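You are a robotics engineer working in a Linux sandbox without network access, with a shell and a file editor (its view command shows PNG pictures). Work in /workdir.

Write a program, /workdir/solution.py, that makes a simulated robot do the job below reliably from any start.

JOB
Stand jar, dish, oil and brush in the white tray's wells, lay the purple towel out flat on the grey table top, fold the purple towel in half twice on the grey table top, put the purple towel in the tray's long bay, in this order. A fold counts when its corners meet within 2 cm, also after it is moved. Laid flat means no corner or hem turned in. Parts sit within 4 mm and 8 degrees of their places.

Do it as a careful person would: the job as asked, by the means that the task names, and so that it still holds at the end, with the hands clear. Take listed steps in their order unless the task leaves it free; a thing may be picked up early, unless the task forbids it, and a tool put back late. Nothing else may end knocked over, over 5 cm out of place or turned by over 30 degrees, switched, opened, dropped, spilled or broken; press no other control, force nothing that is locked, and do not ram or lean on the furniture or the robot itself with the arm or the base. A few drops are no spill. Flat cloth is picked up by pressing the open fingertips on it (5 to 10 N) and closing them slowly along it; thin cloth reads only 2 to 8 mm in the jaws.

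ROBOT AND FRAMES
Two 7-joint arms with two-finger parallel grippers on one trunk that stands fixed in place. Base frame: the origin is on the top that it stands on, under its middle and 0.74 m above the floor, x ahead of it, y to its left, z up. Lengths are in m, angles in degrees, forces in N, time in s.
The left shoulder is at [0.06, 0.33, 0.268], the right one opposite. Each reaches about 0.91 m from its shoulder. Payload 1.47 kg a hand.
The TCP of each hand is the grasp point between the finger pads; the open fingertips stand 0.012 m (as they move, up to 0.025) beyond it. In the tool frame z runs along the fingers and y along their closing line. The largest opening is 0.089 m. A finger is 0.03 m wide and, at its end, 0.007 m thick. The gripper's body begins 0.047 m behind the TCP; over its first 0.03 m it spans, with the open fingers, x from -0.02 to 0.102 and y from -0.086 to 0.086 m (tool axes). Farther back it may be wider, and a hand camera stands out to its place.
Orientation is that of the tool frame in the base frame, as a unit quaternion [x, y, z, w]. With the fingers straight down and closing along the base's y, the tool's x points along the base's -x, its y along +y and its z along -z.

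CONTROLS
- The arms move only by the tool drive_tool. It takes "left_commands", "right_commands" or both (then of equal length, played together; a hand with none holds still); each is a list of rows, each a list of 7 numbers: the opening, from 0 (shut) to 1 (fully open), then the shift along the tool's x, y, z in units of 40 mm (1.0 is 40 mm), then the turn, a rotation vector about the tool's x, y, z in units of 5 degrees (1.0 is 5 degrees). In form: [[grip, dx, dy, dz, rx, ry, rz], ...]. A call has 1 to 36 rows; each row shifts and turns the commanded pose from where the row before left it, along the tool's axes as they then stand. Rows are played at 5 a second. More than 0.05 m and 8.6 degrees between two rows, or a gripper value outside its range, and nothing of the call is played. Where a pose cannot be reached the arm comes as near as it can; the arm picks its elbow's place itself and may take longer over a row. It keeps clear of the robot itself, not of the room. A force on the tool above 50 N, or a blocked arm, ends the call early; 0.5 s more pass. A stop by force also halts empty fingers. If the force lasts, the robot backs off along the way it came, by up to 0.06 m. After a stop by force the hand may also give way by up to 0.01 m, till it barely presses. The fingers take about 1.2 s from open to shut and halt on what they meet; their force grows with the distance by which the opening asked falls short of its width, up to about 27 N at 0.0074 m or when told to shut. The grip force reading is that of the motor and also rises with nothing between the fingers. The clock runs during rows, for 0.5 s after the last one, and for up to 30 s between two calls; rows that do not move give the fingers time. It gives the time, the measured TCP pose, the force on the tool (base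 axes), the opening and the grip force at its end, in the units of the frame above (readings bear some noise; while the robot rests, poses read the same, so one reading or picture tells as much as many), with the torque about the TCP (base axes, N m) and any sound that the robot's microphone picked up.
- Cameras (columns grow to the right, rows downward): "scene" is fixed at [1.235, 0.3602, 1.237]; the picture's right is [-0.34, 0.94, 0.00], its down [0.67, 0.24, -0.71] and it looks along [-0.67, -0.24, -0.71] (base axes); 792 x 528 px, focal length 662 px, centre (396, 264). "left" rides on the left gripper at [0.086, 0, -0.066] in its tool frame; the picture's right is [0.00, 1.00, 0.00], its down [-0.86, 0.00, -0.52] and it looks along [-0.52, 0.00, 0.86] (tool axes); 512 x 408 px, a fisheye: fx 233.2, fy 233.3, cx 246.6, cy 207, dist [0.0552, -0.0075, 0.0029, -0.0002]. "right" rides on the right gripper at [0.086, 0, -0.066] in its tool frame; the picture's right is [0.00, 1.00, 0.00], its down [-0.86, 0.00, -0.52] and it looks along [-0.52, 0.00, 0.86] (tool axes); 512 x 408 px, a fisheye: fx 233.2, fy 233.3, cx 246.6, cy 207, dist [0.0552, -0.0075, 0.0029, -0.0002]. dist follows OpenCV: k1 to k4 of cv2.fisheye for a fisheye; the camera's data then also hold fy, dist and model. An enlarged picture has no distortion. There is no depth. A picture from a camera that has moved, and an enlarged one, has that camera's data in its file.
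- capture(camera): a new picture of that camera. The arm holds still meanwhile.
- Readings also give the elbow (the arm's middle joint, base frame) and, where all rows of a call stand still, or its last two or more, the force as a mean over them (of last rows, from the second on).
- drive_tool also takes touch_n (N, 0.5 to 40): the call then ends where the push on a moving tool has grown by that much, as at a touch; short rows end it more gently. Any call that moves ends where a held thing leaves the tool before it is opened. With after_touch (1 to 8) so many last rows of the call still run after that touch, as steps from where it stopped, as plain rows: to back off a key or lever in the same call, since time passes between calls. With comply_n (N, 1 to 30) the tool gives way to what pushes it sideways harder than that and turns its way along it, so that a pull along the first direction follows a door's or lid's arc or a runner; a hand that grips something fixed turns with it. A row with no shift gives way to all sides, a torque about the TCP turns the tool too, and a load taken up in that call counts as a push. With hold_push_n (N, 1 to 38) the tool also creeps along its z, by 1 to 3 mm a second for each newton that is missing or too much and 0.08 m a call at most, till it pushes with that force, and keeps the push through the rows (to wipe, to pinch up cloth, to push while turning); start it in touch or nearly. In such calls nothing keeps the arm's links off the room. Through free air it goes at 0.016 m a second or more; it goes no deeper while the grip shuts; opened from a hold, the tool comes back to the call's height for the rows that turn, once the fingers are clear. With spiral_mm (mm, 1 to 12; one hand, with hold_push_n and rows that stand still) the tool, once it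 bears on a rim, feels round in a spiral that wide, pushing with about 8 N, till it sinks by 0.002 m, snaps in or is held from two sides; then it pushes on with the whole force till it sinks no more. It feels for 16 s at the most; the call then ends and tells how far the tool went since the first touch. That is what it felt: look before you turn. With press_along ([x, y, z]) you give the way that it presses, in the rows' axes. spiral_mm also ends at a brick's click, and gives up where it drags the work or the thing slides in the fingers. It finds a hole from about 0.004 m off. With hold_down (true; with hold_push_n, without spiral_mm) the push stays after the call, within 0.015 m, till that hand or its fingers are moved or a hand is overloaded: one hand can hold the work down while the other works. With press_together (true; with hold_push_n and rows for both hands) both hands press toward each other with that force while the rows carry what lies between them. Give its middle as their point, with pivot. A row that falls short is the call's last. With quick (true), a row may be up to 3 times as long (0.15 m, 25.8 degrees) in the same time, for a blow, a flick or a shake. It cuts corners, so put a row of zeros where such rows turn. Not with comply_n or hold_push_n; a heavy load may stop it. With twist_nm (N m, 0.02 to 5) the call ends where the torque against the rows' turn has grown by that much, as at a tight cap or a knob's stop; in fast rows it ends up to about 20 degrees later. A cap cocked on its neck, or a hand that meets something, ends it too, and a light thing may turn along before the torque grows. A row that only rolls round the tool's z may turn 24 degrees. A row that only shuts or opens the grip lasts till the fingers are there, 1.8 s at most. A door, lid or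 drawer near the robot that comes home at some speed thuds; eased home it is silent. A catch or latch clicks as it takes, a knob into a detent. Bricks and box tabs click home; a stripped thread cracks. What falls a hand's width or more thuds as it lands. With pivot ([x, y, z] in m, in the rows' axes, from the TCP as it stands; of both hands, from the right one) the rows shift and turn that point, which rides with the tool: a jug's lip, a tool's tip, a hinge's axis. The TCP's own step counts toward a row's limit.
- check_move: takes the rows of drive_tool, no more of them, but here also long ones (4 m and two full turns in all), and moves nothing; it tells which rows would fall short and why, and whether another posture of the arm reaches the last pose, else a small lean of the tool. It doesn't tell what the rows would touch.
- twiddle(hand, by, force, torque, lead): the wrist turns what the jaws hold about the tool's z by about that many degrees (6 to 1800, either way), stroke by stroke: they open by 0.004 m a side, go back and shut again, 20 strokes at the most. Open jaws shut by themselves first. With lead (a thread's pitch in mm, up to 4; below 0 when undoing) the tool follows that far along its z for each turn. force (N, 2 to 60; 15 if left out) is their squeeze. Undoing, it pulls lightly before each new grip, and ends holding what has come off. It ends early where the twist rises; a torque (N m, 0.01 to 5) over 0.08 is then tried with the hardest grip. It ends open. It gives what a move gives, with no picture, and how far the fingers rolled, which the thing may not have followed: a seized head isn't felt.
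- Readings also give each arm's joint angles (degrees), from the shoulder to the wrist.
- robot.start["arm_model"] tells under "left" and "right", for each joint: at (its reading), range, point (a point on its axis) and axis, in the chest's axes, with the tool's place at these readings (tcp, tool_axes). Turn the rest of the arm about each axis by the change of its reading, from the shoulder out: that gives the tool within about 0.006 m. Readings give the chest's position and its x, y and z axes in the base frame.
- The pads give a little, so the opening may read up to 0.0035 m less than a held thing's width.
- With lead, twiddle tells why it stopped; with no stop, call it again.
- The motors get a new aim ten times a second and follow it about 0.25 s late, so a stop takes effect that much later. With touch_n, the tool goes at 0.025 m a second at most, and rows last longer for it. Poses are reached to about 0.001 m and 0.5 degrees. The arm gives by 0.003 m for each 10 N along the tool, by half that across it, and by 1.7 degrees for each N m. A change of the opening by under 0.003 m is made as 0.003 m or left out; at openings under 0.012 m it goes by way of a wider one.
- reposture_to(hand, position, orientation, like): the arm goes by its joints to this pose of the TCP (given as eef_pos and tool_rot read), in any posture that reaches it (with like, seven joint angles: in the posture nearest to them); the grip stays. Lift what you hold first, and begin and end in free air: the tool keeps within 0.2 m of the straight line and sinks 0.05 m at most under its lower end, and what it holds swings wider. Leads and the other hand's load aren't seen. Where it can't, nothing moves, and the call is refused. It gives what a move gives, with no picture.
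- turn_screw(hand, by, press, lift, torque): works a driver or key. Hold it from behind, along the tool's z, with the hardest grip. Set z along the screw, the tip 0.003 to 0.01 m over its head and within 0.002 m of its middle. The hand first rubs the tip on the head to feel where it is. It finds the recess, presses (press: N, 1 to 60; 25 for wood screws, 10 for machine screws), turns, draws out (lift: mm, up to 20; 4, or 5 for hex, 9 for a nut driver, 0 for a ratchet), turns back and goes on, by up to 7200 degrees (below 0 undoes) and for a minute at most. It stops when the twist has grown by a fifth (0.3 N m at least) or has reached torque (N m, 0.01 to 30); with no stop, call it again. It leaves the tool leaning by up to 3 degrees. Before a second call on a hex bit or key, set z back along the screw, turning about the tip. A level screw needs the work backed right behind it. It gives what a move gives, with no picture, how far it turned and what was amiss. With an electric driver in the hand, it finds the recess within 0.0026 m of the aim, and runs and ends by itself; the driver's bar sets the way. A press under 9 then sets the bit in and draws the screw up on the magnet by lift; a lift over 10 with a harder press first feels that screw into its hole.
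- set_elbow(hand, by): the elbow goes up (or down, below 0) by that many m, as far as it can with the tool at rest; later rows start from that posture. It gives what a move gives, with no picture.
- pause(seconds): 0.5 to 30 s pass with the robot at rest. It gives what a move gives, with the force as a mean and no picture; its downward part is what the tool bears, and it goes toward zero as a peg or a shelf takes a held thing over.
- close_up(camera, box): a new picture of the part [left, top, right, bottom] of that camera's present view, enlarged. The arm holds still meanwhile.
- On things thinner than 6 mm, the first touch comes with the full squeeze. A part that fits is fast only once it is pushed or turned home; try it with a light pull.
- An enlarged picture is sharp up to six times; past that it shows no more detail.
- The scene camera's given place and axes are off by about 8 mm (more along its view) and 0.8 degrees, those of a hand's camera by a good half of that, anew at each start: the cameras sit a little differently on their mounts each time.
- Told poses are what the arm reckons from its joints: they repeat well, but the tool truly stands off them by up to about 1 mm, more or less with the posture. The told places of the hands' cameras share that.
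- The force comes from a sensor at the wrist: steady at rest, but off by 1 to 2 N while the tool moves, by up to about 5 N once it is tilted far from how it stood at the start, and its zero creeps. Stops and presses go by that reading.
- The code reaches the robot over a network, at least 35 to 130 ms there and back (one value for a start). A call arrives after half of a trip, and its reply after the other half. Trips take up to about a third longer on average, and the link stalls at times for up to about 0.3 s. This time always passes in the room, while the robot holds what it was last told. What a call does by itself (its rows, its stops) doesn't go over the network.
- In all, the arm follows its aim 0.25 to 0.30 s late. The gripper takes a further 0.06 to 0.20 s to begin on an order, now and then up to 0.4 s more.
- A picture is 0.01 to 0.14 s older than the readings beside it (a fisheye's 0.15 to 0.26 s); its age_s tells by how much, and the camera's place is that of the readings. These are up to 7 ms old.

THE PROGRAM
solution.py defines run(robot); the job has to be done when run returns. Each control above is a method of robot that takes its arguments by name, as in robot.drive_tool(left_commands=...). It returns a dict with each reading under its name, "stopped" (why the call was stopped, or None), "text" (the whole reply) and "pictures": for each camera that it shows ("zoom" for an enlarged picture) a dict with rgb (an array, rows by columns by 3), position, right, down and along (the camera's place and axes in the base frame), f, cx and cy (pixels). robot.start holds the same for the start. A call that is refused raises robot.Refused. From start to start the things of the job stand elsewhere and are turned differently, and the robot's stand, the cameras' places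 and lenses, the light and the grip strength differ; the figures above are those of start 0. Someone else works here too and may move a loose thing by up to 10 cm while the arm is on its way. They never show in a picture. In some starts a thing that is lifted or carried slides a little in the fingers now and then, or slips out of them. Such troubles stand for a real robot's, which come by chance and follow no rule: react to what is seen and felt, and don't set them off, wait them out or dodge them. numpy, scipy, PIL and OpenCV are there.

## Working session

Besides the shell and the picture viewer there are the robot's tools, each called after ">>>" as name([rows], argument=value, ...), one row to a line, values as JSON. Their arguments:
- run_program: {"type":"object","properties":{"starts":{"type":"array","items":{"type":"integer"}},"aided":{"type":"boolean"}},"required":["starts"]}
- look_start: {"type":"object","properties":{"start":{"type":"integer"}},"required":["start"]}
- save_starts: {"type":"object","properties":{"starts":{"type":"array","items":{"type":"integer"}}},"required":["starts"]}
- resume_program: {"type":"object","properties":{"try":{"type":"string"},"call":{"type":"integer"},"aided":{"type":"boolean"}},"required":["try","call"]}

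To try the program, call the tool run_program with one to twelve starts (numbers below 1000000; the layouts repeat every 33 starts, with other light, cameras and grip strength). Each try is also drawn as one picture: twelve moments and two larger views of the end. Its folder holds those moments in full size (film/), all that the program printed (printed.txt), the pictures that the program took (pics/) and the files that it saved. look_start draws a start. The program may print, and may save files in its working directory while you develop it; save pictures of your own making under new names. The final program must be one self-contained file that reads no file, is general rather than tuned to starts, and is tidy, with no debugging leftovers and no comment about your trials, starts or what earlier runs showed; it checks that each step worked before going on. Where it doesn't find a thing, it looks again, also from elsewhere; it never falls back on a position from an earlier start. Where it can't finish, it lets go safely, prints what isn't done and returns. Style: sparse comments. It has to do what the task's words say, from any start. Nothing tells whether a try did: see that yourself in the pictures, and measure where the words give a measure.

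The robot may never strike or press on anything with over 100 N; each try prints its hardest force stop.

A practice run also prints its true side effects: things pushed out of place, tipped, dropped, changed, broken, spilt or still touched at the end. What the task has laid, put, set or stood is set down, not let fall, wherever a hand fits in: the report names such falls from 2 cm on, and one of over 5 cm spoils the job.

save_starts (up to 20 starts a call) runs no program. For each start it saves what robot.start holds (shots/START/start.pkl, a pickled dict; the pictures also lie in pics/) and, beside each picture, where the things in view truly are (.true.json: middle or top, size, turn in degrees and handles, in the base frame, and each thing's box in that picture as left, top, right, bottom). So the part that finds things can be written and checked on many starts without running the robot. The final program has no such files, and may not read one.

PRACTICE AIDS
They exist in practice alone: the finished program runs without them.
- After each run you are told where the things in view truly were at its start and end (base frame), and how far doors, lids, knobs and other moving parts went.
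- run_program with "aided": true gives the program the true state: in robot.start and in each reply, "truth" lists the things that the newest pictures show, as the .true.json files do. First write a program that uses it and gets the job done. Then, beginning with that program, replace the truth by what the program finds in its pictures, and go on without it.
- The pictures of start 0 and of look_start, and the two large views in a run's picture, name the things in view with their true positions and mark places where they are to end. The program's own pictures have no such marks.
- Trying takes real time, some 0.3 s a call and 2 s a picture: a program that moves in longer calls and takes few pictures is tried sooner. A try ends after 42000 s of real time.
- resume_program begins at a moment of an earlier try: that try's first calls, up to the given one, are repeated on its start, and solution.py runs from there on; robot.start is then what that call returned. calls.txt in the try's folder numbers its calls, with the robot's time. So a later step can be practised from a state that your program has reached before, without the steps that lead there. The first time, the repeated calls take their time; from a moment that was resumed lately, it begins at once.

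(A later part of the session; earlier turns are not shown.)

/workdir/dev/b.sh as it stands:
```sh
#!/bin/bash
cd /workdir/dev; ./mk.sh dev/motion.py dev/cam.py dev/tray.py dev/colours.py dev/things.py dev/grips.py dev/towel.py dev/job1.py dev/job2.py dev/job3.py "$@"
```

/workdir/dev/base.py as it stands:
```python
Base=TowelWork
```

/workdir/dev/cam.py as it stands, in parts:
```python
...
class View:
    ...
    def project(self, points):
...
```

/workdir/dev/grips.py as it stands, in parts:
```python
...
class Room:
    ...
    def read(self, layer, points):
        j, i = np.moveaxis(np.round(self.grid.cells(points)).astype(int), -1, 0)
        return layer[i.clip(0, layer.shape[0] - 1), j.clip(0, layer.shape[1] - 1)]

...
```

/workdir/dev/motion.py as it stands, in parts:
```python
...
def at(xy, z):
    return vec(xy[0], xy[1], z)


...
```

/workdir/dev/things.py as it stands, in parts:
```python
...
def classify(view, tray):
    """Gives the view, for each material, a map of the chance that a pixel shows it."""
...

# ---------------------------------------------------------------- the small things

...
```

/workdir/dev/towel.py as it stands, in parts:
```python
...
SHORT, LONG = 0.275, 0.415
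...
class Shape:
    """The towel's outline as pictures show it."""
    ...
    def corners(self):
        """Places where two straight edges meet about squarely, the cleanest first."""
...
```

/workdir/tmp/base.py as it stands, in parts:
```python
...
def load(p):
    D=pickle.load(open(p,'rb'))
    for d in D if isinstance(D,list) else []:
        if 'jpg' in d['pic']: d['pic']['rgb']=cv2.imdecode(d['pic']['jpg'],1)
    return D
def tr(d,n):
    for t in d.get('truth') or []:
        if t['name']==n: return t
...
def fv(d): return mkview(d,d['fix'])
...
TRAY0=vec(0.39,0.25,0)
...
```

```bash
cd /workdir && cat dev/job2.py dev/job3.py
```

```text
SEARCH_ROUND = [("right", vec(0.26, -0.38)), ("right", vec(0.5, -0.36)), ("right", vec(0.3, -0.06)),
                ("left", vec(0.52, 0.05)), ("left", vec(0.28, 0.3)), ("left", vec(0.52, 0.38)),
                ("right", vec(0.05, -0.56)), ("left", vec(0.08, 0.03))]
WELL_DEPTH = 0.013
SEEN = 0.1


class WellWork(TrayWork):
    def __init__(self, robot):
        super().__init__(robot)
        self.room = Room()

    def loose(self):
        return [self.room.things[name] for name in self.empty_wells]

    def survey(self, hand, xy):
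        """Looks at a part of the table from three sides and notes the loose things there."""
        r = max(np.linalg.norm(xy[:2] - SHOULDER[hand]), 0.29)
        views = []
        for swing in (6.6 / r, 0, -6.6 / r):
            out = radial(hand, xy) + swing
            view = self.look(hand, SHOULDER[hand] + r * way(out), 0.25, out, at(xy, 0.02), 140)
            views.append(classify(view, self.tray))
        self.room.learn(views)
        for thing in self.loose():
            foot, axis, fit = thing.search(views)
            if fit > SEEN and np.linalg.norm(foot[:2] - xy[:2]) < 0.2:
                thing.foot, thing.axis, thing.views = foot, axis, views

    def find(self, thing):
        near = [] if thing.foot is None else [(nearer_hand(thing.foot), thing.middle)]
        thing.views = []
        for hand, xy in near + SEARCH_ROUND:
            self.survey(hand, xy)
            if thing.views:
                return
        raise Failed(f"the {thing.name} is nowhere to be seen")

    def still_there(self, hand, thing):
        """Looks at a thing from where the hand is; sharpens its pose, or forgets it if it is not there."""
        view = classify(self.shot(hand, thing.middle, 110), self.tray)
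        if thing.shown(view) < 0.8:
            return True
        rest = thing.lowest(thing.foot, thing.axis)
        foot, axis, _ = thing.refine(thing.views[:3] + [view], thing.foot, thing.axis, (rest, rest), 0.003,
                                     upright=thing.axis[2] == 1)
        if thing.match([view], foot[None], axis[None])[0] < SEEN - 0.2:
            thing.views = []
            return False
        thing.foot, thing.axis, thing.views = foot, axis, thing.views[:3] + [view]
        return True

    def approach(self, grip):
        self.use(grip.hand)
        self.travel(grip.hand, grip.p + UP * HOVER, grip.R, max(grip.opening, 0.07), clear=grip.p[2] + HOVER + 0.04)
        return self.still_there(grip.hand, grip.thing)

    def shut_on(self, grip):
        """Comes down from above and closes; tells whether the fingers have the thing."""
        hand, thing = grip.hand, grip.thing
        self.go(hand, at(grip.p, self.pos(hand)[2]), grip.R, grip.opening)
        if self.pos(hand)[2] > grip.p[2] + 0.003 and self.go(hand, grip.p, grip.R, touch_n=3):
            if self.pos(hand)[2] > grip.p[2] + 0.005:
                return False
            self.go(hand, self.pos(hand) + UP * 0.002)
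        width = GRIP_BANDS[thing.name][2]
        self.fingers({hand: width - 0.002}, steps=4)
        self.fingers({hand: 0}, rest=1)
        return width - 0.005 < self.width(hand) < 2 * thing.radius + 0.004

    def let_go(self, hand, opening, rise=HOVER):
        self.opening[hand] = self.width(hand)
        self.fingers({hand: max(opening, self.width(hand))}, steps=3, rest=1)
        if rise:
            self.go(hand, self.pos(hand) + UP * rise, speed=0.12)

    def give_up_grip(self, grip):
        self.let_go(grip.hand, grip.opening)
        grip.thing.views = []

    def carry(self, grip, p, R):
        """Lifts the held thing just clear of what is in the way and brings it over a pose; False if it is lost."""
        hand, thing, start = grip.hand, grip.thing, self.pos(grip.hand)
        load = np.vstack([HAND_BODY, finger_points(grip.opening), (thing.points() - grip.p) @ grip.R])
        poses = best_arc(hand, (start, grip.R), (p, R))[0]
        for lift in (0.035, 0.06, 0.085, 0.11):
            swept = np.vstack([q + UP * lift + load @ S.T for q, S in poses])
            if min(*self.room.gaps(swept, thing), self.room.above_floor(swept)) > 0.014:
                break
        stopped = self.go(hand, start + UP * lift, speed=0.1)
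        stopped = stopped or self.follow({hand: [(q + UP * lift, S) for q, S in poses]}, 0.2)
        if self.width(hand) < GRIP_BANDS[thing.name][2] - 0.005:
            thing.foot = at(self.pos(hand), 0)
            return False
        if stopped:
            self.settle(hand, p + UP * 0.14, R)
        return True

    def fetch(self, grip):
        """Brings a thing to the middle of the table: stood up, or else laid so that it can be stood up."""
        hand, thing = grip.hand, grip.thing
        if not self.approach(grip):
            return
        grip = plan_grip(self.room, hand, thing, near=grip) or grip
        p, R, foot, axis = plan_place(self.room, grip, grip.over_foot > 0.003)
        if not (self.shut_on(grip) and self.carry(grip, p, R)):
            return self.give_up_grip(grip)
        self.go(hand, p + UP * 0.03, R, speed=0.12)
        if not self.go(hand, p + UP * 0.008, R, touch_n=2):
            self.go(hand, p - UP * 0.008, R, speed=0.012, touch_n=2)
        self.let_go(hand, grip.opening)
        thing.foot, thing.axis, thing.views, thing.staged = foot, axis, [], axis[2] == 1

    def measure_wells(self):
        """Two close looks from opposite sides, so that the camera's own error cancels."""
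        for _ in range(3):
            row = on_tray(self.tray, (0, WELLS["jar"][1]))
            views = [self.look("left", row, 0.15, side, at(row, PLATE_TOP), 130) for side in (90, -90)]
            pose, _, met = fit_tray(views, self.tray, self.empty_wells)
            if met > 0.25:
                self.tray = pose
                return
            self.move_tray(TRAY_ASIDE)
        raise Failed("the wells are not where the tray's outline puts them")

    def seat(self, thing):
        """Takes a standing thing from above, centres it by two grips crosswise and lowers it into its well."""
        hand, height = "left", SEAT_GRIP[thing.name]
        self.measure_wells()
        opening = min(2 * thing.radius + 0.022, FULL_OPEN)
        R, across = tool(self.tray[2]), tool(self.tray[2] + 90)
        if not self.approach(Grip(hand, thing, thing.foot + UP * height, across, opening)):
            return
        first, grip = (Grip(hand, thing, thing.foot + UP * height, S, opening) for S in (across, R))
        if not self.shut_on(first):
            return self.give_up_grip(first)
        self.let_go(hand, opening, 0)
        well = at(on_tray(self.tray, WELLS[thing.name][:2]), PLATE_TOP)
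        brim = well + UP * height
        if not (self.shut_on(grip) and self.carry(grip, brim - UP * 0.012, R)):
            return self.give_up_grip(grip)
        self.call("set_elbow", hand=hand, by=0.1)
        self.go(hand, brim + UP * 0.02, R, speed=0.1)
        pose, _, met = fit_tray([self.shot(hand)], self.tray, [])
        if met < 0.1 or np.linalg.norm(pose[:2] - self.tray[:2]) > 0.005:
            return self.put_back(grip)
        if not self.go(hand, brim + UP * 0.004, R, touch_n=3):
            self.go(hand, brim - UP * (WELL_DEPTH + 0.005), R, speed=0.012, touch_n=3)
        if self.pos(hand)[2] > brim[2] - WELL_DEPTH + 0.004 and self.width(hand) > 0.01:
            self.fingers({hand: 0}, rest=2, hold_push_n=8, spiral_mm=4)
        self.let_go(hand, 2 * thing.radius + 0.012)
        thing.foot, thing.axis, thing.views = well - UP * WELL_DEPTH, UP, []
        if self.sits(thing):
            self.empty_wells.remove(thing.name)

    def put_back(self, grip):
        """The tray is not where it was: sets the held thing down where it came from and looks for the tray."""
        here = Grip(grip.hand, grip.thing, grip.p, self.rot(grip.hand), grip.opening)
        if self.carry(here, grip.p, grip.R):
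            self.go(grip.hand, grip.p - UP * 0.006, grip.R, touch_n=2)
        self.give_up_grip(grip)
        self.move_tray(TRAY_ASIDE)

    def sits(self, thing):
        """Whether a look from where the left hand is shows the thing upright and down in its well."""
        view = classify(self.shot("left", thing.middle, 90), self.tray)
        foot, _, fit = thing.refine([view], thing.foot, UP, (thing.foot[2],) * 2, 0.003, upright=True)
        return fit > SEEN - 0.2 and np.linalg.norm(foot - thing.foot) < 0.004

    def ready(self, thing):
        """Whether the left hand can take the thing from straight above."""
        if thing.axis[2] < 0.99 or not all(in_reach("left", at(thing.foot, z), tool(-45)) for z in (0.04, 0.19)):
            return False
        around = np.array([thing.foot + at(way(a) * (thing.radius + 0.025), 0.02) for a in range(0, 360, 20)])
        return min(self.room.gaps(around, thing)) > 0.008 and thing.foot[1] > -0.22

    def fill_wells(self):
        for _ in range(30):
            if not self.empty_wells:
                return
            thing = self.loose()[0]
            if not thing.views and not thing.staged:
                self.find(thing)
            thing.staged = False
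            self.room.survey(self.tray)
            if self.ready(thing):
                self.seat(thing)
                continue
            plans = []
            for other in self.loose():
                if other.views and not self.ready(other) and (not plans or plans[0].score < 18):
                    plans += filter(None, [plan_grip(self.room, nearer_hand(other.foot), other)])
            if not plans:
                raise Failed(f"there is no room for the fingers around the {thing.name}")
            self.fetch(max(plans, key=lambda g: g.score + 6 * (g.thing is thing)))
        raise Failed("the wells could not be filled")


class TowelWork(WellWork):
    def __init__(self, robot):
        super().__init__(robot)
        self.towel = None

    def outline(self, hand, xy, z, heights=0.3, shifts=(0,)):
        views = [classify(self.look(hand, xy + vec(0, s), heights, 0), self.tray) for s in shifts]
        return Shape(views, z)

    def see_towel(self, z=0.004):
        """The whole outline, looked for where the towel was last and then around."""
        places = [LAYOUT, vec(0.45, -0.36), vec(0.4, 0.3)]
        places = places if self.towel is None else [self.towel] + places
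        for _ in range(6):
            xy = places.pop(0)
            shape = self.outline(nearer_hand(xy - (0, 0.06)), xy, z)
            if shape.whole and np.linalg.norm(shape.middle - xy) < 0.09:
                self.towel = shape.middle
                return shape
            if shape.area > 0.003 and np.linalg.norm(shape.middle - xy) > 0.02:
                places.insert(0, shape.middle)
            elif shape.area > 0.003:
                self.towel = shape.middle
                return self.outline(nearer_hand(xy), xy, z, 0.36, (-0.1, 0.1))
            if not places:
                break
        raise Failed("the towel is nowhere to be seen")

    def unmoved(self, hand, shape):
        """Whether the cloth before the hand's camera lies as the outline has it."""
        view = classify(self.shot(hand), self.tray)
        points = Grid(view.origin - 0.12, view.origin + 0.12, 0.004).points(shape.z)
        was = shape.covers(points)
        sure = ndimage.binary_erosion(was, iterations=3) | ~ndimage.binary_dilation(was, iterations=3)
        sure &= view.sees(points, 2) & ~view.behind_hand(points) & (view.sample(points, view.chance["black"]) < 0.5)
        return np.sum(sure & ((view.sample(points, view.purple) > 0.5) != was)) < 0.05 * sure.sum()

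    def pinch(self, pinches, shape, push=8, check=True):
        """Pinches with one hand or both; tells whether all of them hold cloth."""
        for hand, pinch in pinches.items():
            self.travel(hand, *pinch.pose(pinch.opening, 0.1), pinch.opening, clear=0.16)
        self.follow({h: [p.pose(p.opening, 0.012 if check else 0.05)] for h, p in pinches.items()}, 0.15)
        level = {}
        for hand, pinch in pinches.items():
            p, R = pinch.pose(pinch.opening)
            self.go(hand, p, R, touch_n=4)
            level[hand] = 0.001 + max(self.pos(hand)[2] - p[2], 0)
        if check and not all(self.unmoved(hand, shape) for hand in pinches):
            return False
        shares = list(np.linspace(0.9, 0, 10)) + [0, 0]
        self.follow({h: [(*p.pose(p.opening * f, level[h]), p.opening * f) for f in shares] for h, p in pinches.items()},
                    hold_push_n=push)
        return self.holds(pinches)

    def holds(self, hands):
        return all(self.width(hand) > 0.001 for hand in hands)

    def move_cloth(self, paths, speed):
        """Follows the paths; tells whether the hands got to their ends with the cloth."""
        return not self.follow(paths, speed) and self.holds(paths)

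    def release(self, hands, opening):
        """Opens the fingers, draws them back along themselves and rises."""
        self.fingers({h: max(opening, self.opening[h]) for h in hands}, steps=2, rest=2)
        paths = {}
        for h in hands:
            back, R = self.pos(h) - self.rot(h)[:, 2] * 0.04, self.rot(h)
            paths[h] = [(back, R), (at(back, max(back[2], 0.15)), tool(split(R)[0]))]
        self.follow(paths, 0.12)

    def hands_off(self):
        """Lets go of the cloth, after lowering what hangs from a hand."""
        for hand in HANDS:
            if self.opening[hand] == 0 and self.holds([hand]) and self.pos(hand)[2] > 0.09:
                low = at((self.pos(hand)[:2] + LAYOUT) / 2, 0.07)
                self.go(hand, low, tool(split(self.rot(hand))[0]), speed=0.15)
        low = [h for h in HANDS if self.opening[h] == 0 or self.pos(h)[2] < 0.09]
        if low:
            self.release(low, 0.04)

    def lay(self, span, hang, side):
        """Lifts the towel by both hands, draws it taut and lays it down while moving to +x or -x (side)."""
        R = {"left": tool(-90), "right": tool(90)}
        out = {"left": 1, "right": -1}
        now = min(np.linalg.norm(self.pos("left") - self.pos("right")), span)

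        def bar(hand, x, z):
            return tips_at(LAYOUT + vec(side * x, out[hand] * now / 2), z, R[hand])

        start = SHORT / 2 - 0.02 - hang
        paths = {h: [(self.pos(h) + UP * 0.06, self.rot(h)), bar(h, start + 0.07, hang + 0.05)] for h in HANDS}
        if not self.move_cloth(paths, 0.15):
            return None
        if span > now + 0.006:
            now = span
            self.follow({h: [bar(h, start + 0.07, hang + 0.05)] for h in HANDS}, touch_n=2.5)
            now = np.linalg.norm(self.pos("left") - self.pos("right")) - 0.004
        steps = [(start - 0.035, hang + 0.05), (start + 0.005, hang + 0.005),
                 (start + hang - 0.02, 0.025), (start + hang + 0.003, 0.009)]
        return now if self.move_cloth({h: [bar(h, *s) for s in steps] for h in HANDS}, 0.15) else None

    def spread(self, pinches):
        """Lays the towel out by the two ends of a long edge."""
        edge = self.pos("left")[:2] - self.pos("right")[:2]
        side = 1 if pinches["right"].inward @ perp(edge) > 0 else -1
        if self.lay(LONG - 2 * CORNER_IN - 0.003, SHORT - 0.03, side):
            self.release(HANDS, 0.04)
        self.towel = LAYOUT

    def first_hold(self, shape, turn_no):
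        """A pinch for the right hand: at a corner that lies on the table, else anywhere on the outline."""
        options = []
        for corner in shape.corners():
            for edge in corner.edges:
                pinch = Pinch.at_corner("right", corner, corner.p + edge)
                if pinch.possible("right"):
                    bump = self.room.read(self.room.floor, pinch.edge - pinch.inward * 0.02)
                    options.append((corner.flaw + 300 * bump + abs(wrap(pinch.heading - radial("right", corner.p))) / 150,
                                    pinch))
        options.sort(key=lambda o: o[0])
        if options and turn_no % 4 < 3:
            return options[turn_no % 4 % len(options)][1]
        n = len(shape.line)
        for i in np.argsort(np.linalg.norm(shape.line - vec(0.45, -0.3), axis=1))[::10]:
            along = unit(shape.line[(i + 8) % n] - shape.line[i - 8])
            inward = perp(along) * (1 if shape.covers(shape.line[i] + 0.012 * perp(along)) else -1)
            pinch = Pinch(shape.line[i], inward, bearing(along * np.sign(along @ way(radial("right", shape.line[i])))), 2)
            if pinch.possible("right"):
                return pinch
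        raise Failed("the towel is out of reach")

    def unravel(self, shape, turn_no):
        """Hung by one corner, the towel offers the opposite one; laid down by those two, it offers the others."""
        if not self.pinch({"right": self.first_hold(shape, turn_no)}, shape, check=False):
            return
        self.use("right")
        here, x = self.pos("right"), LAYOUT[0] + 0.02
        hang = [(here + UP * 0.05, self.rot("right")), (handy("right", here, 0.25), tool(20)),
                (vec(x, 0.06, 0.53), tool(60, 30, 40)), (vec(x, 0.0, 0.46), tool(60, 20, 40)),
                (vec(x, -0.19, 0.25), tool(70)), (vec(x, -0.42, 0.045), tool(70, 20, 90))]
        self.towel = vec(x, -0.2)
        if not self.move_cloth({"right": hang}, 0.18):
            return
        shape = self.outline("left", vec(x, 0.02), 0.004, 0.22)
        tips = [c for c in shape.corners() if c.p[1] > shape.line[:, 1].max() - 0.04]
        tip = tips[0] if tips else Corner(shape.line[np.argmax(shape.line[:, 1])], (way(-45), way(-135)), 9)
        if not self.pinch({"left": Pinch.at_corner("left", tip, self.pos("right"))}, shape):
            return
        span = self.lay(np.hypot(SHORT, LONG) - 0.055, 0.21, -1)
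        self.towel = LAYOUT
        if not span or span < 0.41:
            return
        self.release(["right"], 0.04)
        shape = self.outline("right", LAYOUT - (0, 0.14), 0.006, 0.26)
        held = self.pos("left")[:2]
        tips = [c for c in shape.corners()
                if c.p[0] > held[0] + 0.1 and abs(np.linalg.norm(c.p - held) - LONG + 0.03) < 0.05]
        if tips:
            pinches = {"right": Pinch.at_corner("right", tips[0], held)}
            if pinches["right"].possible("right") and self.pinch(pinches, shape):
                self.spread(pinches)

    def flatten(self, shape, turn_no):
        for a, b in shape.long_edge() if shape.area > 0.5 * SHORT * LONG else []:
            pinches = {"left": Pinch.at_corner("left", a, b.p), "right": Pinch.at_corner("right", b, a.p)}
            if all(p.possible(h) for h, p in pinches.items()):
                if self.pinch(pinches, shape):
                    self.spread(pinches)
                return
        self.unravel(shape, turn_no)

    def fold_once(self, shape):
        """Both hands bring the far long edge over onto the near one."""
        near_right, far_right, far_left, near_left = shape.quad()
        along = unit(far_right - far_left)
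        inward = -perp(along)
        ends = {"left": (far_left, near_left, along), "right": (far_right, near_right, -along)}
        pinches = {h: Pinch(far + CORNER_IN * e, inward, bearing(e)) for h, (far, _, e) in ends.items()}
        if not self.pinch(pinches, shape):
            return
        # share of the way, height, lean, and how much the hands draw apart
        sweep = [(0.05, 0.035, -10, 0.001), (0.22, 0.075, 0, 0.002), (0.5, 0.10, 3, 0.003),
                 (0.78, 0.07, 5, 0.003), (0.98, 0.035, 5, 0.003), (1, 0.014, 5, 0.002)]
        paths = {}
        for h, (_, near, e) in ends.items():
            a, b = pinches[h].held, near + CORNER_IN * e - inward * 0.025
            paths[h] = [tips_at(a + (b - a) * f - e * apart, z, tool(bearing(e), lean, bearing(-inward)))
                        for f, z, lean, apart in sweep]
        if self.move_cloth(paths, 0.1):
            self.release(HANDS, 0.022)
        self.towel = shape.middle + inward * SHORT / 4

    def fold_again(self, shape):
        """The right hand brings the left end over onto the right one."""
        near_right, far_right, far_left, near_left = shape.quad()
        inward = unit(near_right + far_right - near_left - far_left)
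        heading = bearing(perp(inward))
        pinch = Pinch(near_left + unit(far_left - near_left) * 0.075, inward, heading, 2)
        self.use("right")
        if not self.pinch({"right": pinch}, shape):
            return
        a, b = pinch.held, near_right + unit(far_right - near_right) * 0.075 - inward * 0.022
        sweep = [(0.04, 0.045, -20), (0.22, 0.115, 0), (0.5, 0.16, 20), (0.75, 0.112, 40), (0.93, 0.055, 50),
                 (1, 0.034, 50), (1, 0.022, 50)]
        path = [tips_at(a + (b - a) * f, z, tool(heading, lean, bearing(-inward))) for f, z, lean in sweep]
        self.towel = shape.middle + inward * LONG / 4
        if self.move_cloth({"right": path}, 0.1):
            R = self.rot("right")
            upper = R[:, 1] * np.sign(R[2, 1])
            self.go("right", self.pos("right") + upper * (0.024 - self.width("right")) / 2, R, 0.024, speed=0.03)
            self.release(["right"], 0.024)

    def stow(self, shape):
        """The left hand draws the packet by its last crease over the tray's end into the bay."""
        _, _, far_left, near_left = shape.quad()
        middle, _, long_way, size = shape.frame()
        crease = middle + long_way * size[1] / 2
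        pinch = Pinch(crease, -long_way, bearing(-perp(long_way)), 4)
        self.use("left")
        if not self.pinch({"left": pinch}, shape, push=6):
            return
        ahead = perp(way(self.tray[2]))

        def pose(xy, z, towards, lean=15):
            return tips_at(xy, z, tool(bearing(-perp(towards)), lean, bearing(towards)))

        path = [pose(pinch.held, 0.025, long_way, -20), pose(pinch.held + long_way * 0.01, 0.03, long_way),
                pose(pinch.held + long_way * 0.04, 0.04, long_way)]
        path += [pose(on_tray(self.tray, (0, y)), z, ahead) for y, z in ((-0.215, 0.06), (-0.03, 0.06), (0.02, 0.04), (0.03, 0.02))]
        self.towel = on_tray(self.tray, (0, -0.036))
        if self.move_cloth({"left": path}, 0.08):
            self.go("left", self.pos("left") + at(ahead, 0) * 0.012, opening=0.04, speed=0.03)
            self.fingers({"left": 0.04}, rest=1)
            self.go("left", self.pos("left") + UP * 0.12, speed=0.1)
```

```bash
cd /workdir && cat dev/rec.py dev/e22.py tmp/base.py tmp/show.py; ls runs | tail -20
```

```text
import pickle, traceback
np.set_printoptions(precision=4, suppress=True, linewidth=250)
LOG=open('log.txt','w')
def log(*a): print(*a,file=LOG,flush=True)
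TN={'jar':'hand cream jar','dish':'dappen dish','oil':'cuticle oil bottle','brush':'dust brush'}
def mm(x): return np.round(np.asarray(x)*1000).astype(int).tolist()
class Rec(Base):
    D=[]; tag=''; T={}; n=0
    def now(self): return '[%d %.0fs]'%(self.n,self.state['time'])
    def call(self,name,**a):
        try: o=super().call(name,**a)
        except self.robot.Refused as e:
            log('!! refused',self.now(),name,e); raise
        finally: Rec.n+=1
        if (o.get('stopped') and 'changed by as much' not in o['stopped']) or 'leant' in o['text'] or 'short' in o['text']: log('!!',self.now(),name,(o.get('stopped') or '')[:110],[l for l in o['text'].split('\n') if 'leant' in l or 'short' in l])
        if name in('capture','close_up'):
            for t in o.get('truth') or []: self.T[t['name']]=t
            pic=dict(list(o['pictures'].values())[0]); pic['jpg']=cv2.imencode('.jpg',pic.pop('rgb'),[1,96,cv2.IMWRITE_JPEG_SAMPLING_FACTOR,0x111111])[1]
            self.D.append(dict(tag=self.tag,n=self.n,cam=a['camera'],pic=pic,truth=o.get('truth'),state={k:v for k,v in self.state.items() if k not in('truth','text','arm_model')},fix=self.fix.get(a['camera']),tray=self.tray))
        return o
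    def tagged(self,tag,f,*a,**k):
        old,self.tag=self.tag,tag
        try: return f(*a,**k)
        finally: self.tag=old
    def err(self,th):
        t=self.T.get(TN[th.name])
        return '%s e%s tilt %.0f/%s'%(th.name,mm(th.middle-t['centre']),np.degrees(np.arccos(th.axis[2])),t['tilt']) if t and th.foot is not None else th.name+' %s'%(th.foot is not None and mm(th.middle))
    def calibrate(self,h):
        super().calibrate(h); log('calibrated',self.now(),h,repr(self.fix[h]))
    def move_tray(self,goal,*a,**k):
        r=self.tagged('tray',super().move_tray,goal,*a,**k); log('tray',self.now(),self.tray,'from',r); return r
    def survey(self,hand,xy):
        self.tagged('items',super().survey,hand,xy)
        log('survey',self.now(),xy[:2],*['| '+self.err(t)+' %.2f'%t.match(t.views,t.foot[None],t.axis[None])[0] for t in self.loose() if t.views])
    def still_there(self,hand,th):
        ok=self.tagged('hover',super().still_there,hand,th)
        log(' hover',ok,self.err(th),bool(th.views) and '%.2f'%th.match(th.views[-1:],th.foot[None],th.axis[None])[0]); return ok
    def shut_on(self,g):
        ok=super().shut_on(g); hd=split(g.R)[0]
        if g.score or not ok: log(' shut',self.now(),g.hand,g.thing.name,ok,'w %.1f'%(self.width(g.hand)*1000),'sc %.0f hd %.0f lean %.0f pitch %.0f'%(g.score,hd,np.degrees(np.arcsin(g.R[:2,2]@way(hd))),np.degrees(np.arctan2(g.axis[0],-g.axis[2]))),'dz %.1f'%((self.pos(g.hand)-g.p)[2]*1000))
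        return ok
    def carry(self,g,p,R):
        ok=super().carry(g,p,R)
        if g.score or not ok: log(' carried',ok,mm(p),'hd %.0f'%split(R)[0],'miss',mm(self.pos(g.hand)-p),'j',np.round(self.state[g.hand+'_joint angles']))
        return ok
    def measure_wells(self): self.tagged('wells',super().measure_wells)
    def put_back(self,g): log('!! put back'); super().put_back(g)
    def sits(self,th):
        ok=self.tagged('sits',super().sits,th); log('SITS',self.now(),ok,self.err(th)); return ok
    def tt(self):
        t=self.T.get('purple towel')
        if not t: return ''
        C=np.array(t['own_corners']); return 'TRUE %s top %d open %.2f spread %.0f'%(mm(C),t['top_z']*1000,t['lies_open'],1000*np.linalg.norm(C[:,None,:2]-C[None,:,:2],axis=-1).max())
    def outline(self,*a,**k):
        s=self.tagged('towel',super().outline,*a,**k); self.D[-1]['z']=s.z
        if s.area>0.003: log('outline',self.now(),'whole',s.whole,'area %.2f'%(s.area/SHORT/LONG),'size',mm(s.frame()[3]),'sides',mm(s.sides()),'dent',mm(s.dent()),'corners',[(*mm(c.p),round(float(c.flaw),1)) for c in s.corners()[:5]],'\n      ',self.tt())
        return s
    def unmoved(self,h,s):
        ok=self.tagged('unmoved',super().unmoved,h,s)
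        if not ok: log('!! moved',self.now(),h,self.tt())
        return ok
    def pinch(self,P,*a,**k):
        ok=super().pinch(P,*a,**k); log(' pinch',self.now(),ok,*['%s %s hd %.0f w %.1f dz %.0f'%(h,mm(p.edge),p.heading,self.width(h)*1000,(self.pos(h)-p.pose(0)[0])[2]*1000) for h,p in P.items()]); return ok
    def move_cloth(self,P,s):
        ok=super().move_cloth(P,s); log(' moved cloth',self.now(),ok,*['%s w %.1f miss %s'%(h,self.width(h)*1000,mm(self.pos(h)-P[h][-1][0])) for h in P]); return ok
    def lay(self,*a):
        r=super().lay(*a); log(' laid',a,r); return r
    def scene(self,box=(130,230,470,490)): self.tagged('scene',self.call,'close_up',camera='scene',box=list(box))
    def save(self): pickle.dump(self.D,open('views.pkl','wb'))
def run(robot):
    A=Rec(robot)
    try:
        A.find_tray(); A.calibrate('left'); A.calibrate('right')
        home=A.move_tray(TRAY_ASIDE)
        A.fill_wells(); log('WELLS DONE',A.now())
        A.room.survey(A.tray)
        for k in range(5):
            s=A.see_towel()
            if s.is_flat(): break
            A.flatten(s,k); A.hands_off()
        log('FLAT',A.now(),s.is_flat())
        if s.is_flat():
            A.fold_once(s); A.hands_off(); s=A.see_towel(0.008); log('ONCE',A.now())
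            A.fold_again(s); A.hands_off(); s=A.see_towel(0.014); log('TWICE',A.now())
            A.move_tray(vec(max(s.middle[0],0.38),0.28,0))
            s=A.see_towel(0.014); A.stow(s); A.hands_off(); s=A.see_towel(0.018); log('STOWED',A.now())
            A.move_tray(home); A.see_towel(0.018); A.park('left')
    except Exception:
        log(traceback.format_exc()); print('EXC',traceback.format_exc()[-200:])
    finally: A.save()
import pickle,glob,sys,time
exec(open('/workdir/dev/motion.py').read()); exec(open('/workdir/dev/cam.py').read())
np.set_printoptions(precision=4, suppress=True, linewidth=200)
def load(p):
    D=pickle.load(open(p,'rb'))
    for d in D if isinstance(D,list) else []:
        if 'jpg' in d['pic']: d['pic']['rgb']=cv2.imdecode(d['pic']['jpg'],1)
    return D
def tr(d,n):
    for t in d.get('truth') or []:
        if t['name']==n: return t
exec(open('/workdir/dev/tray.py').read())
def mkview(d,fix=np.zeros(6)):
    h=d['cam']; S=d['state']
    return View(d['pic'],fix,None if h=='scene' else (Rotation.from_quat(S[h+'_tool_rot']).as_matrix(),S[h+'_grip_width']))
NAMES={'jar':'hand cream jar','dish':'dappen dish','oil':'cuticle oil bottle','brush':'dust brush'}
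def truths(D):
    T={}
    for d in D:
        for t in d.get('truth') or []: T.setdefault(t['name'],t)
    return T
def fv(d): return mkview(d,d['fix'])
exec(open('/workdir/dev/colours.py').read()); exec(open('/workdir/dev/things.py').read())
TRAY0=vec(0.39,0.25,0)
exec(open('/workdir/dev/grips.py').read())
AM=load('/workdir/shots/0/start.pkl')['arm_model']
def fk(h,j):
    m=AM[h]; R=np.eye(3); t=np.zeros(3); pts=[]
    for a0,a,pt,ax in zip(m['at'],j,m['point'],m['axis']):
        pt=np.array(pt); pts.append(R@pt+t+vec(0,0,0.268)); Q=turn(np.radians(a-a0)*np.array(ax)); t=t+R@(pt-Q@pt); R=R@Q
    return np.array(pts+[R@np.array(m['tcp'])+t+vec(0,0,0.268)])
exec(open('/workdir/dev/towel.py').read())
import sys,glob,os; sys.path.insert(0,'/workdir/tmp')
from montage import *
# usage: show.py rundir [filter] [cols] [scale] [from] [to]
d=sys.argv[1]
if d=='last': d=sorted(glob.glob('/workdir/runs/*'))[-1]
flt=sys.argv[2] if len(sys.argv)>2 else ''
cols=int(sys.argv[3]) if len(sys.argv)>3 else 3
sc=float(sys.argv[4]) if len(sys.argv)>4 else 0.6
fs=[f for f in sorted(glob.glob(d+'/pics/*.png'),key=lambda f:int(os.path.basename(f).split('_')[0])) if not os.path.basename(f).startswith('000_') and any(x in os.path.basename(f) for x in flt.split(','))]
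if len(sys.argv)>5: fs=fs[int(sys.argv[5]):int(sys.argv[6]) if len(sys.argv)>6 else None]
print(len(fs),'pictures')
cv2.imwrite('/workdir/tmp/a.jpg',montage([cv2.resize(cv2.imread(f),None,fx=sc,fy=sc,interpolation=cv2.INTER_AREA) for f in fs],cols,[os.path.basename(f)[:-4] for f in fs]))
035_start2
036_start11
036_start13
036_start17
036_start20
036_start21
036_start23
036_start24
036_start28
036_start30
036_start31
036_start4
036_start7
037_start0
037_start24
037_start3
038_start0
038_start24
038_start3
039_start3
```

```bash
cd /workdir && python3 - <<'E'
s=open('dev/things.py').read()
i=s.index('# ---------------------------------------------------------------- the small things')
open('dev/things.py','w').write('\n\n'+s[i:])
E
head -8 dev/things.py; ls runs/039_start3; cat runs/039_start3/log.txt | head -30; cat runs/039_start3/printed.txt | head; dev/b.sh dev/base.py dev/rec.py dev/e22.py
cat > tmp/t_shape.py <<'E'
exec(open('/workdir/tmp/base.py').read())
ims=[]
for r in sorted(glob.glob('/workdir/runs/036_*'))[:12]:
    try: D=load(r+'/views.pkl')
    except Exception as e: print(r,e); continue
    for d in D:
        if d['tag']=='towel':
            v=classify(fv(d),TRAY0); t=time.time(); s=Shape([v],0.004); cs=s.corners(); T=tr(d,'purple towel')
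            print(r[-8:],s.whole,'%.2f'%(s.area/SHORT/LONG),[(*np.round(c.p*1000).astype(int).tolist(),round(float(c.flaw),1)) for c in cs[:5]],'%.2fs'%(time.time()-t)); print('    ',np.round(np.array(T['own_corners'])*1000).astype(int).tolist() if T else None)
            im=np.ascontiguousarray(v.rgb[...,::-1])
            for p in v.project(np.c_[s.line,np.full(len(s.line),0.004)]): cv2.circle(im,tuple(p.astype(int).tolist()),0,(0,255,0),-1)
            for c in cs:
                if c.flaw<3: cv2.circle(im,tuple(v.project(at(c.p,0.004)).astype(int).tolist()),5,(0,0,255),1)
            if T:
                for p in v.project(np.array(T['own_corners'])): cv2.circle(im,tuple(p.astype(int).tolist()),2,(0,255,255),-1)
            ims.append(cv2.resize(im,(512,408))); break
while len(ims)%4: ims.append(ims[0]*0)
cv2.imwrite('/workdir/tmp/a.jpg',np.vstack([np.hstack(ims[i:i+4]) for i in range(0,len(ims),4)]))
E
python3 tmp/t_shape.py
```

```text
# ---------------------------------------------------------------- the small things

TABLE = (vec(-0.16, -0.64), vec(0.615, 0.54))
BOARD_TOP = 0.006

# Outlines from the foot up: height, radius and the materials that may show on the way to that point.
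calls.txt
film
film.png
pics
printed.txt
solution.py
settle 6.1 [-95.3, -47.4, -4.0, 168.8, 43.8, 82.3, -125.2] plain [-100.  -47.    0.  168.   46.   85. -127.] elbow [0.0732, -0.1499, 0.505] None
go 7.1 [-93.6, -38.4, -3.7, 172.5, 47.0, 73.3, -133.8] plain [ -97.  -39.    0.  172.   49.   75. -135.] elbow [0.065, -0.189, 0.53] None
go 8.1 [-89.9, -26.0, -4.3, 173.5, 53.2, 63.1, -143.8] plain [ -94.  -26.    0.  174.   55.   65. -145.] elbow [0.0559, -0.249, 0.554] None
go 9.1 [-93.6, -39.7, -3.6, 172.9, 47.0, 73.1, -133.2] plain [ -97.  -39.    0.  172.   49.   75. -135.] elbow [0.0661, -0.1829, 0.527] None
elbow 10.0 [-93.5, -39.5, -3.7, 172.8, 47.0, 73.1, -133.3] plain [ -97.  -39.    0.  172.   49.   75. -135.] elbow [0.0662, -0.1839, 0.5281] None
settle 10.8 [-93.5, -39.5, -3.7, 172.8, 47.0, 73.1, -133.3] plain [ -97.  -39.    0.  172.   49.   75. -135.] elbow [0.0662, -0.1839, 0.5281] None
settle 16.4 [-73.0, -51.8, 0.3, 163.1, 22.5, 75.0, 70.3] plain [-73. -52.   0. 163.  22.  75.  70.] elbow [0.0031, -0.141, 0.491] None
go 17.6 [-71.8, -48.2, 0.5, 169.6, 24.4, 65.3, 66.8] plain [-71. -48.   0. 170.  24.  65.  67.] elbow [0.003, -0.1559, 0.502] None
go 18.6 [-69.4, -39.4, 0.2, 174.0, 28.1, 52.6, 62.0] plain [-69. -40.   0. 174.  28.  53.  63.] elbow [0.009, -0.1941, 0.5279] None
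go 19.6 [-71.3, -48.2, 0.3, 169.7, 24.3, 64.9, 67.2] plain [-71. -48.   0. 170.  24.  65.  67.] elbow [0.0021, -0.1561, 0.5019] None
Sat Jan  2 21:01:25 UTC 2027
_start11 True 0.27 [(597, -409, 0.9), (380, -509, 2.3), (565, -371, 2.3), (380, -366, 2.3), (457, -550, 2.8)] 0.16s
     [[390, -364, 27], [596, -411, 4], [463, -554, 3], [468, -365, 7]]
_start13 True 0.28 [(571, -335, 0.8), (398, -502, 2.3), (496, -515, 2.3), (516, -303, 2.5), (351, -365, 2.5)] 0.12s
     [[364, -361, 27], [573, -336, 4], [497, -516, 3], [437, -336, 7]]
_start17 True 0.28 [(594, -338, 0.8), (482, -498, 2.3), (392, -466, 2.4), (553, -294, 2.8), (374, -319, 2.8)] 0.13s
     [[388, -320, 25], [597, -339, 4], [486, -499, 3], [466, -314, 6]]
_start20 True 0.28 [(595, -294, 2.0), (481, -450, 2.1), (376, -269, 2.6), (395, -416, 2.6), (564, -246, 3.0)] 0.13s
     [[389, -272, 27], [599, -291, 4], [487, -451, 3], [466, -263, 7]]
_start21 True 0.27 [(594, -411, 0.8), (577, -364, 2.1), (357, -443, 2.1), (399, -306, 2.6), (421, -507, 2.7)] 0.12s
     [[414, -306, 27], [597, -412, 4], [428, -510, 3], [487, -330, 7]]
_start23 True 0.28 [(496, -469, 2.0), (575, -294, 2.0), (402, -452, 2.4), (356, -311, 2.4), (398, -278, 2.9)] 0.12s
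     [[369, -312, 28], [578, -290, 4], [500, -469, 3], [442, -289, 6]]
_start24 True 0.28 [(554, -283, 1.7), (466, -456, 1.8), (331, -291, 2.6), (369, -432, 2.6), (374, -261, 2.9)] 0.13s
     [[348, -293, 27], [559, -282, 4], [471, -456, 3], [422, -273, 7]]
_start28 True 0.28 [(590, -320, 1.1), (443, -451, 2.2), (376, -252, 2.4), (363, -396, 2.5), (554, -263, 2.8)] 0.12s
     [[390, -256, 27], [591, -321, 4], [447, -453, 3], [467, -264, 7]]
_start30 True 0.28 [(493, -446, 2.1), (611, -298, 2.3), (406, -407, 2.8), (395, -259, 2.8), (586, -245, 2.9)] 0.13s
     [[407, -263, 27], [616, -292, 4], [496, -447, 3], [484, -258, 7]]
_start31 True 0.26 [(570, -307, 0.8), (441, -456, 2.1), (393, -441, 2.5), (532, -255, 2.9), (410, -247, 3.4)] 0.12s
     [[374, -270, 23], [572, -307, 4], [447, -457, 3], [443, -268, 3]]
6_start4 True 0.28 [(566, -273, 0.8), (469, -443, 2.0), (374, -416, 2.6), (343, -271, 2.8), (515, -226, 2.9)] 0.12s
     [[358, -274, 27], [570, -274, 4], [472, -444, 3], [434, -258, 7]]
6_start7 True 0.28 [(582, -332, 1.4), (360, -349, 2.1), (403, -490, 2.3), (496, -507, 2.4), (544, -297, 3.1)] 0.12s
     [[374, -348, 27], [585, -331, 4], [501, -508, 3], [448, -326, 7]]cat: runs/039_start3/log.txt: No such file or directory
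```

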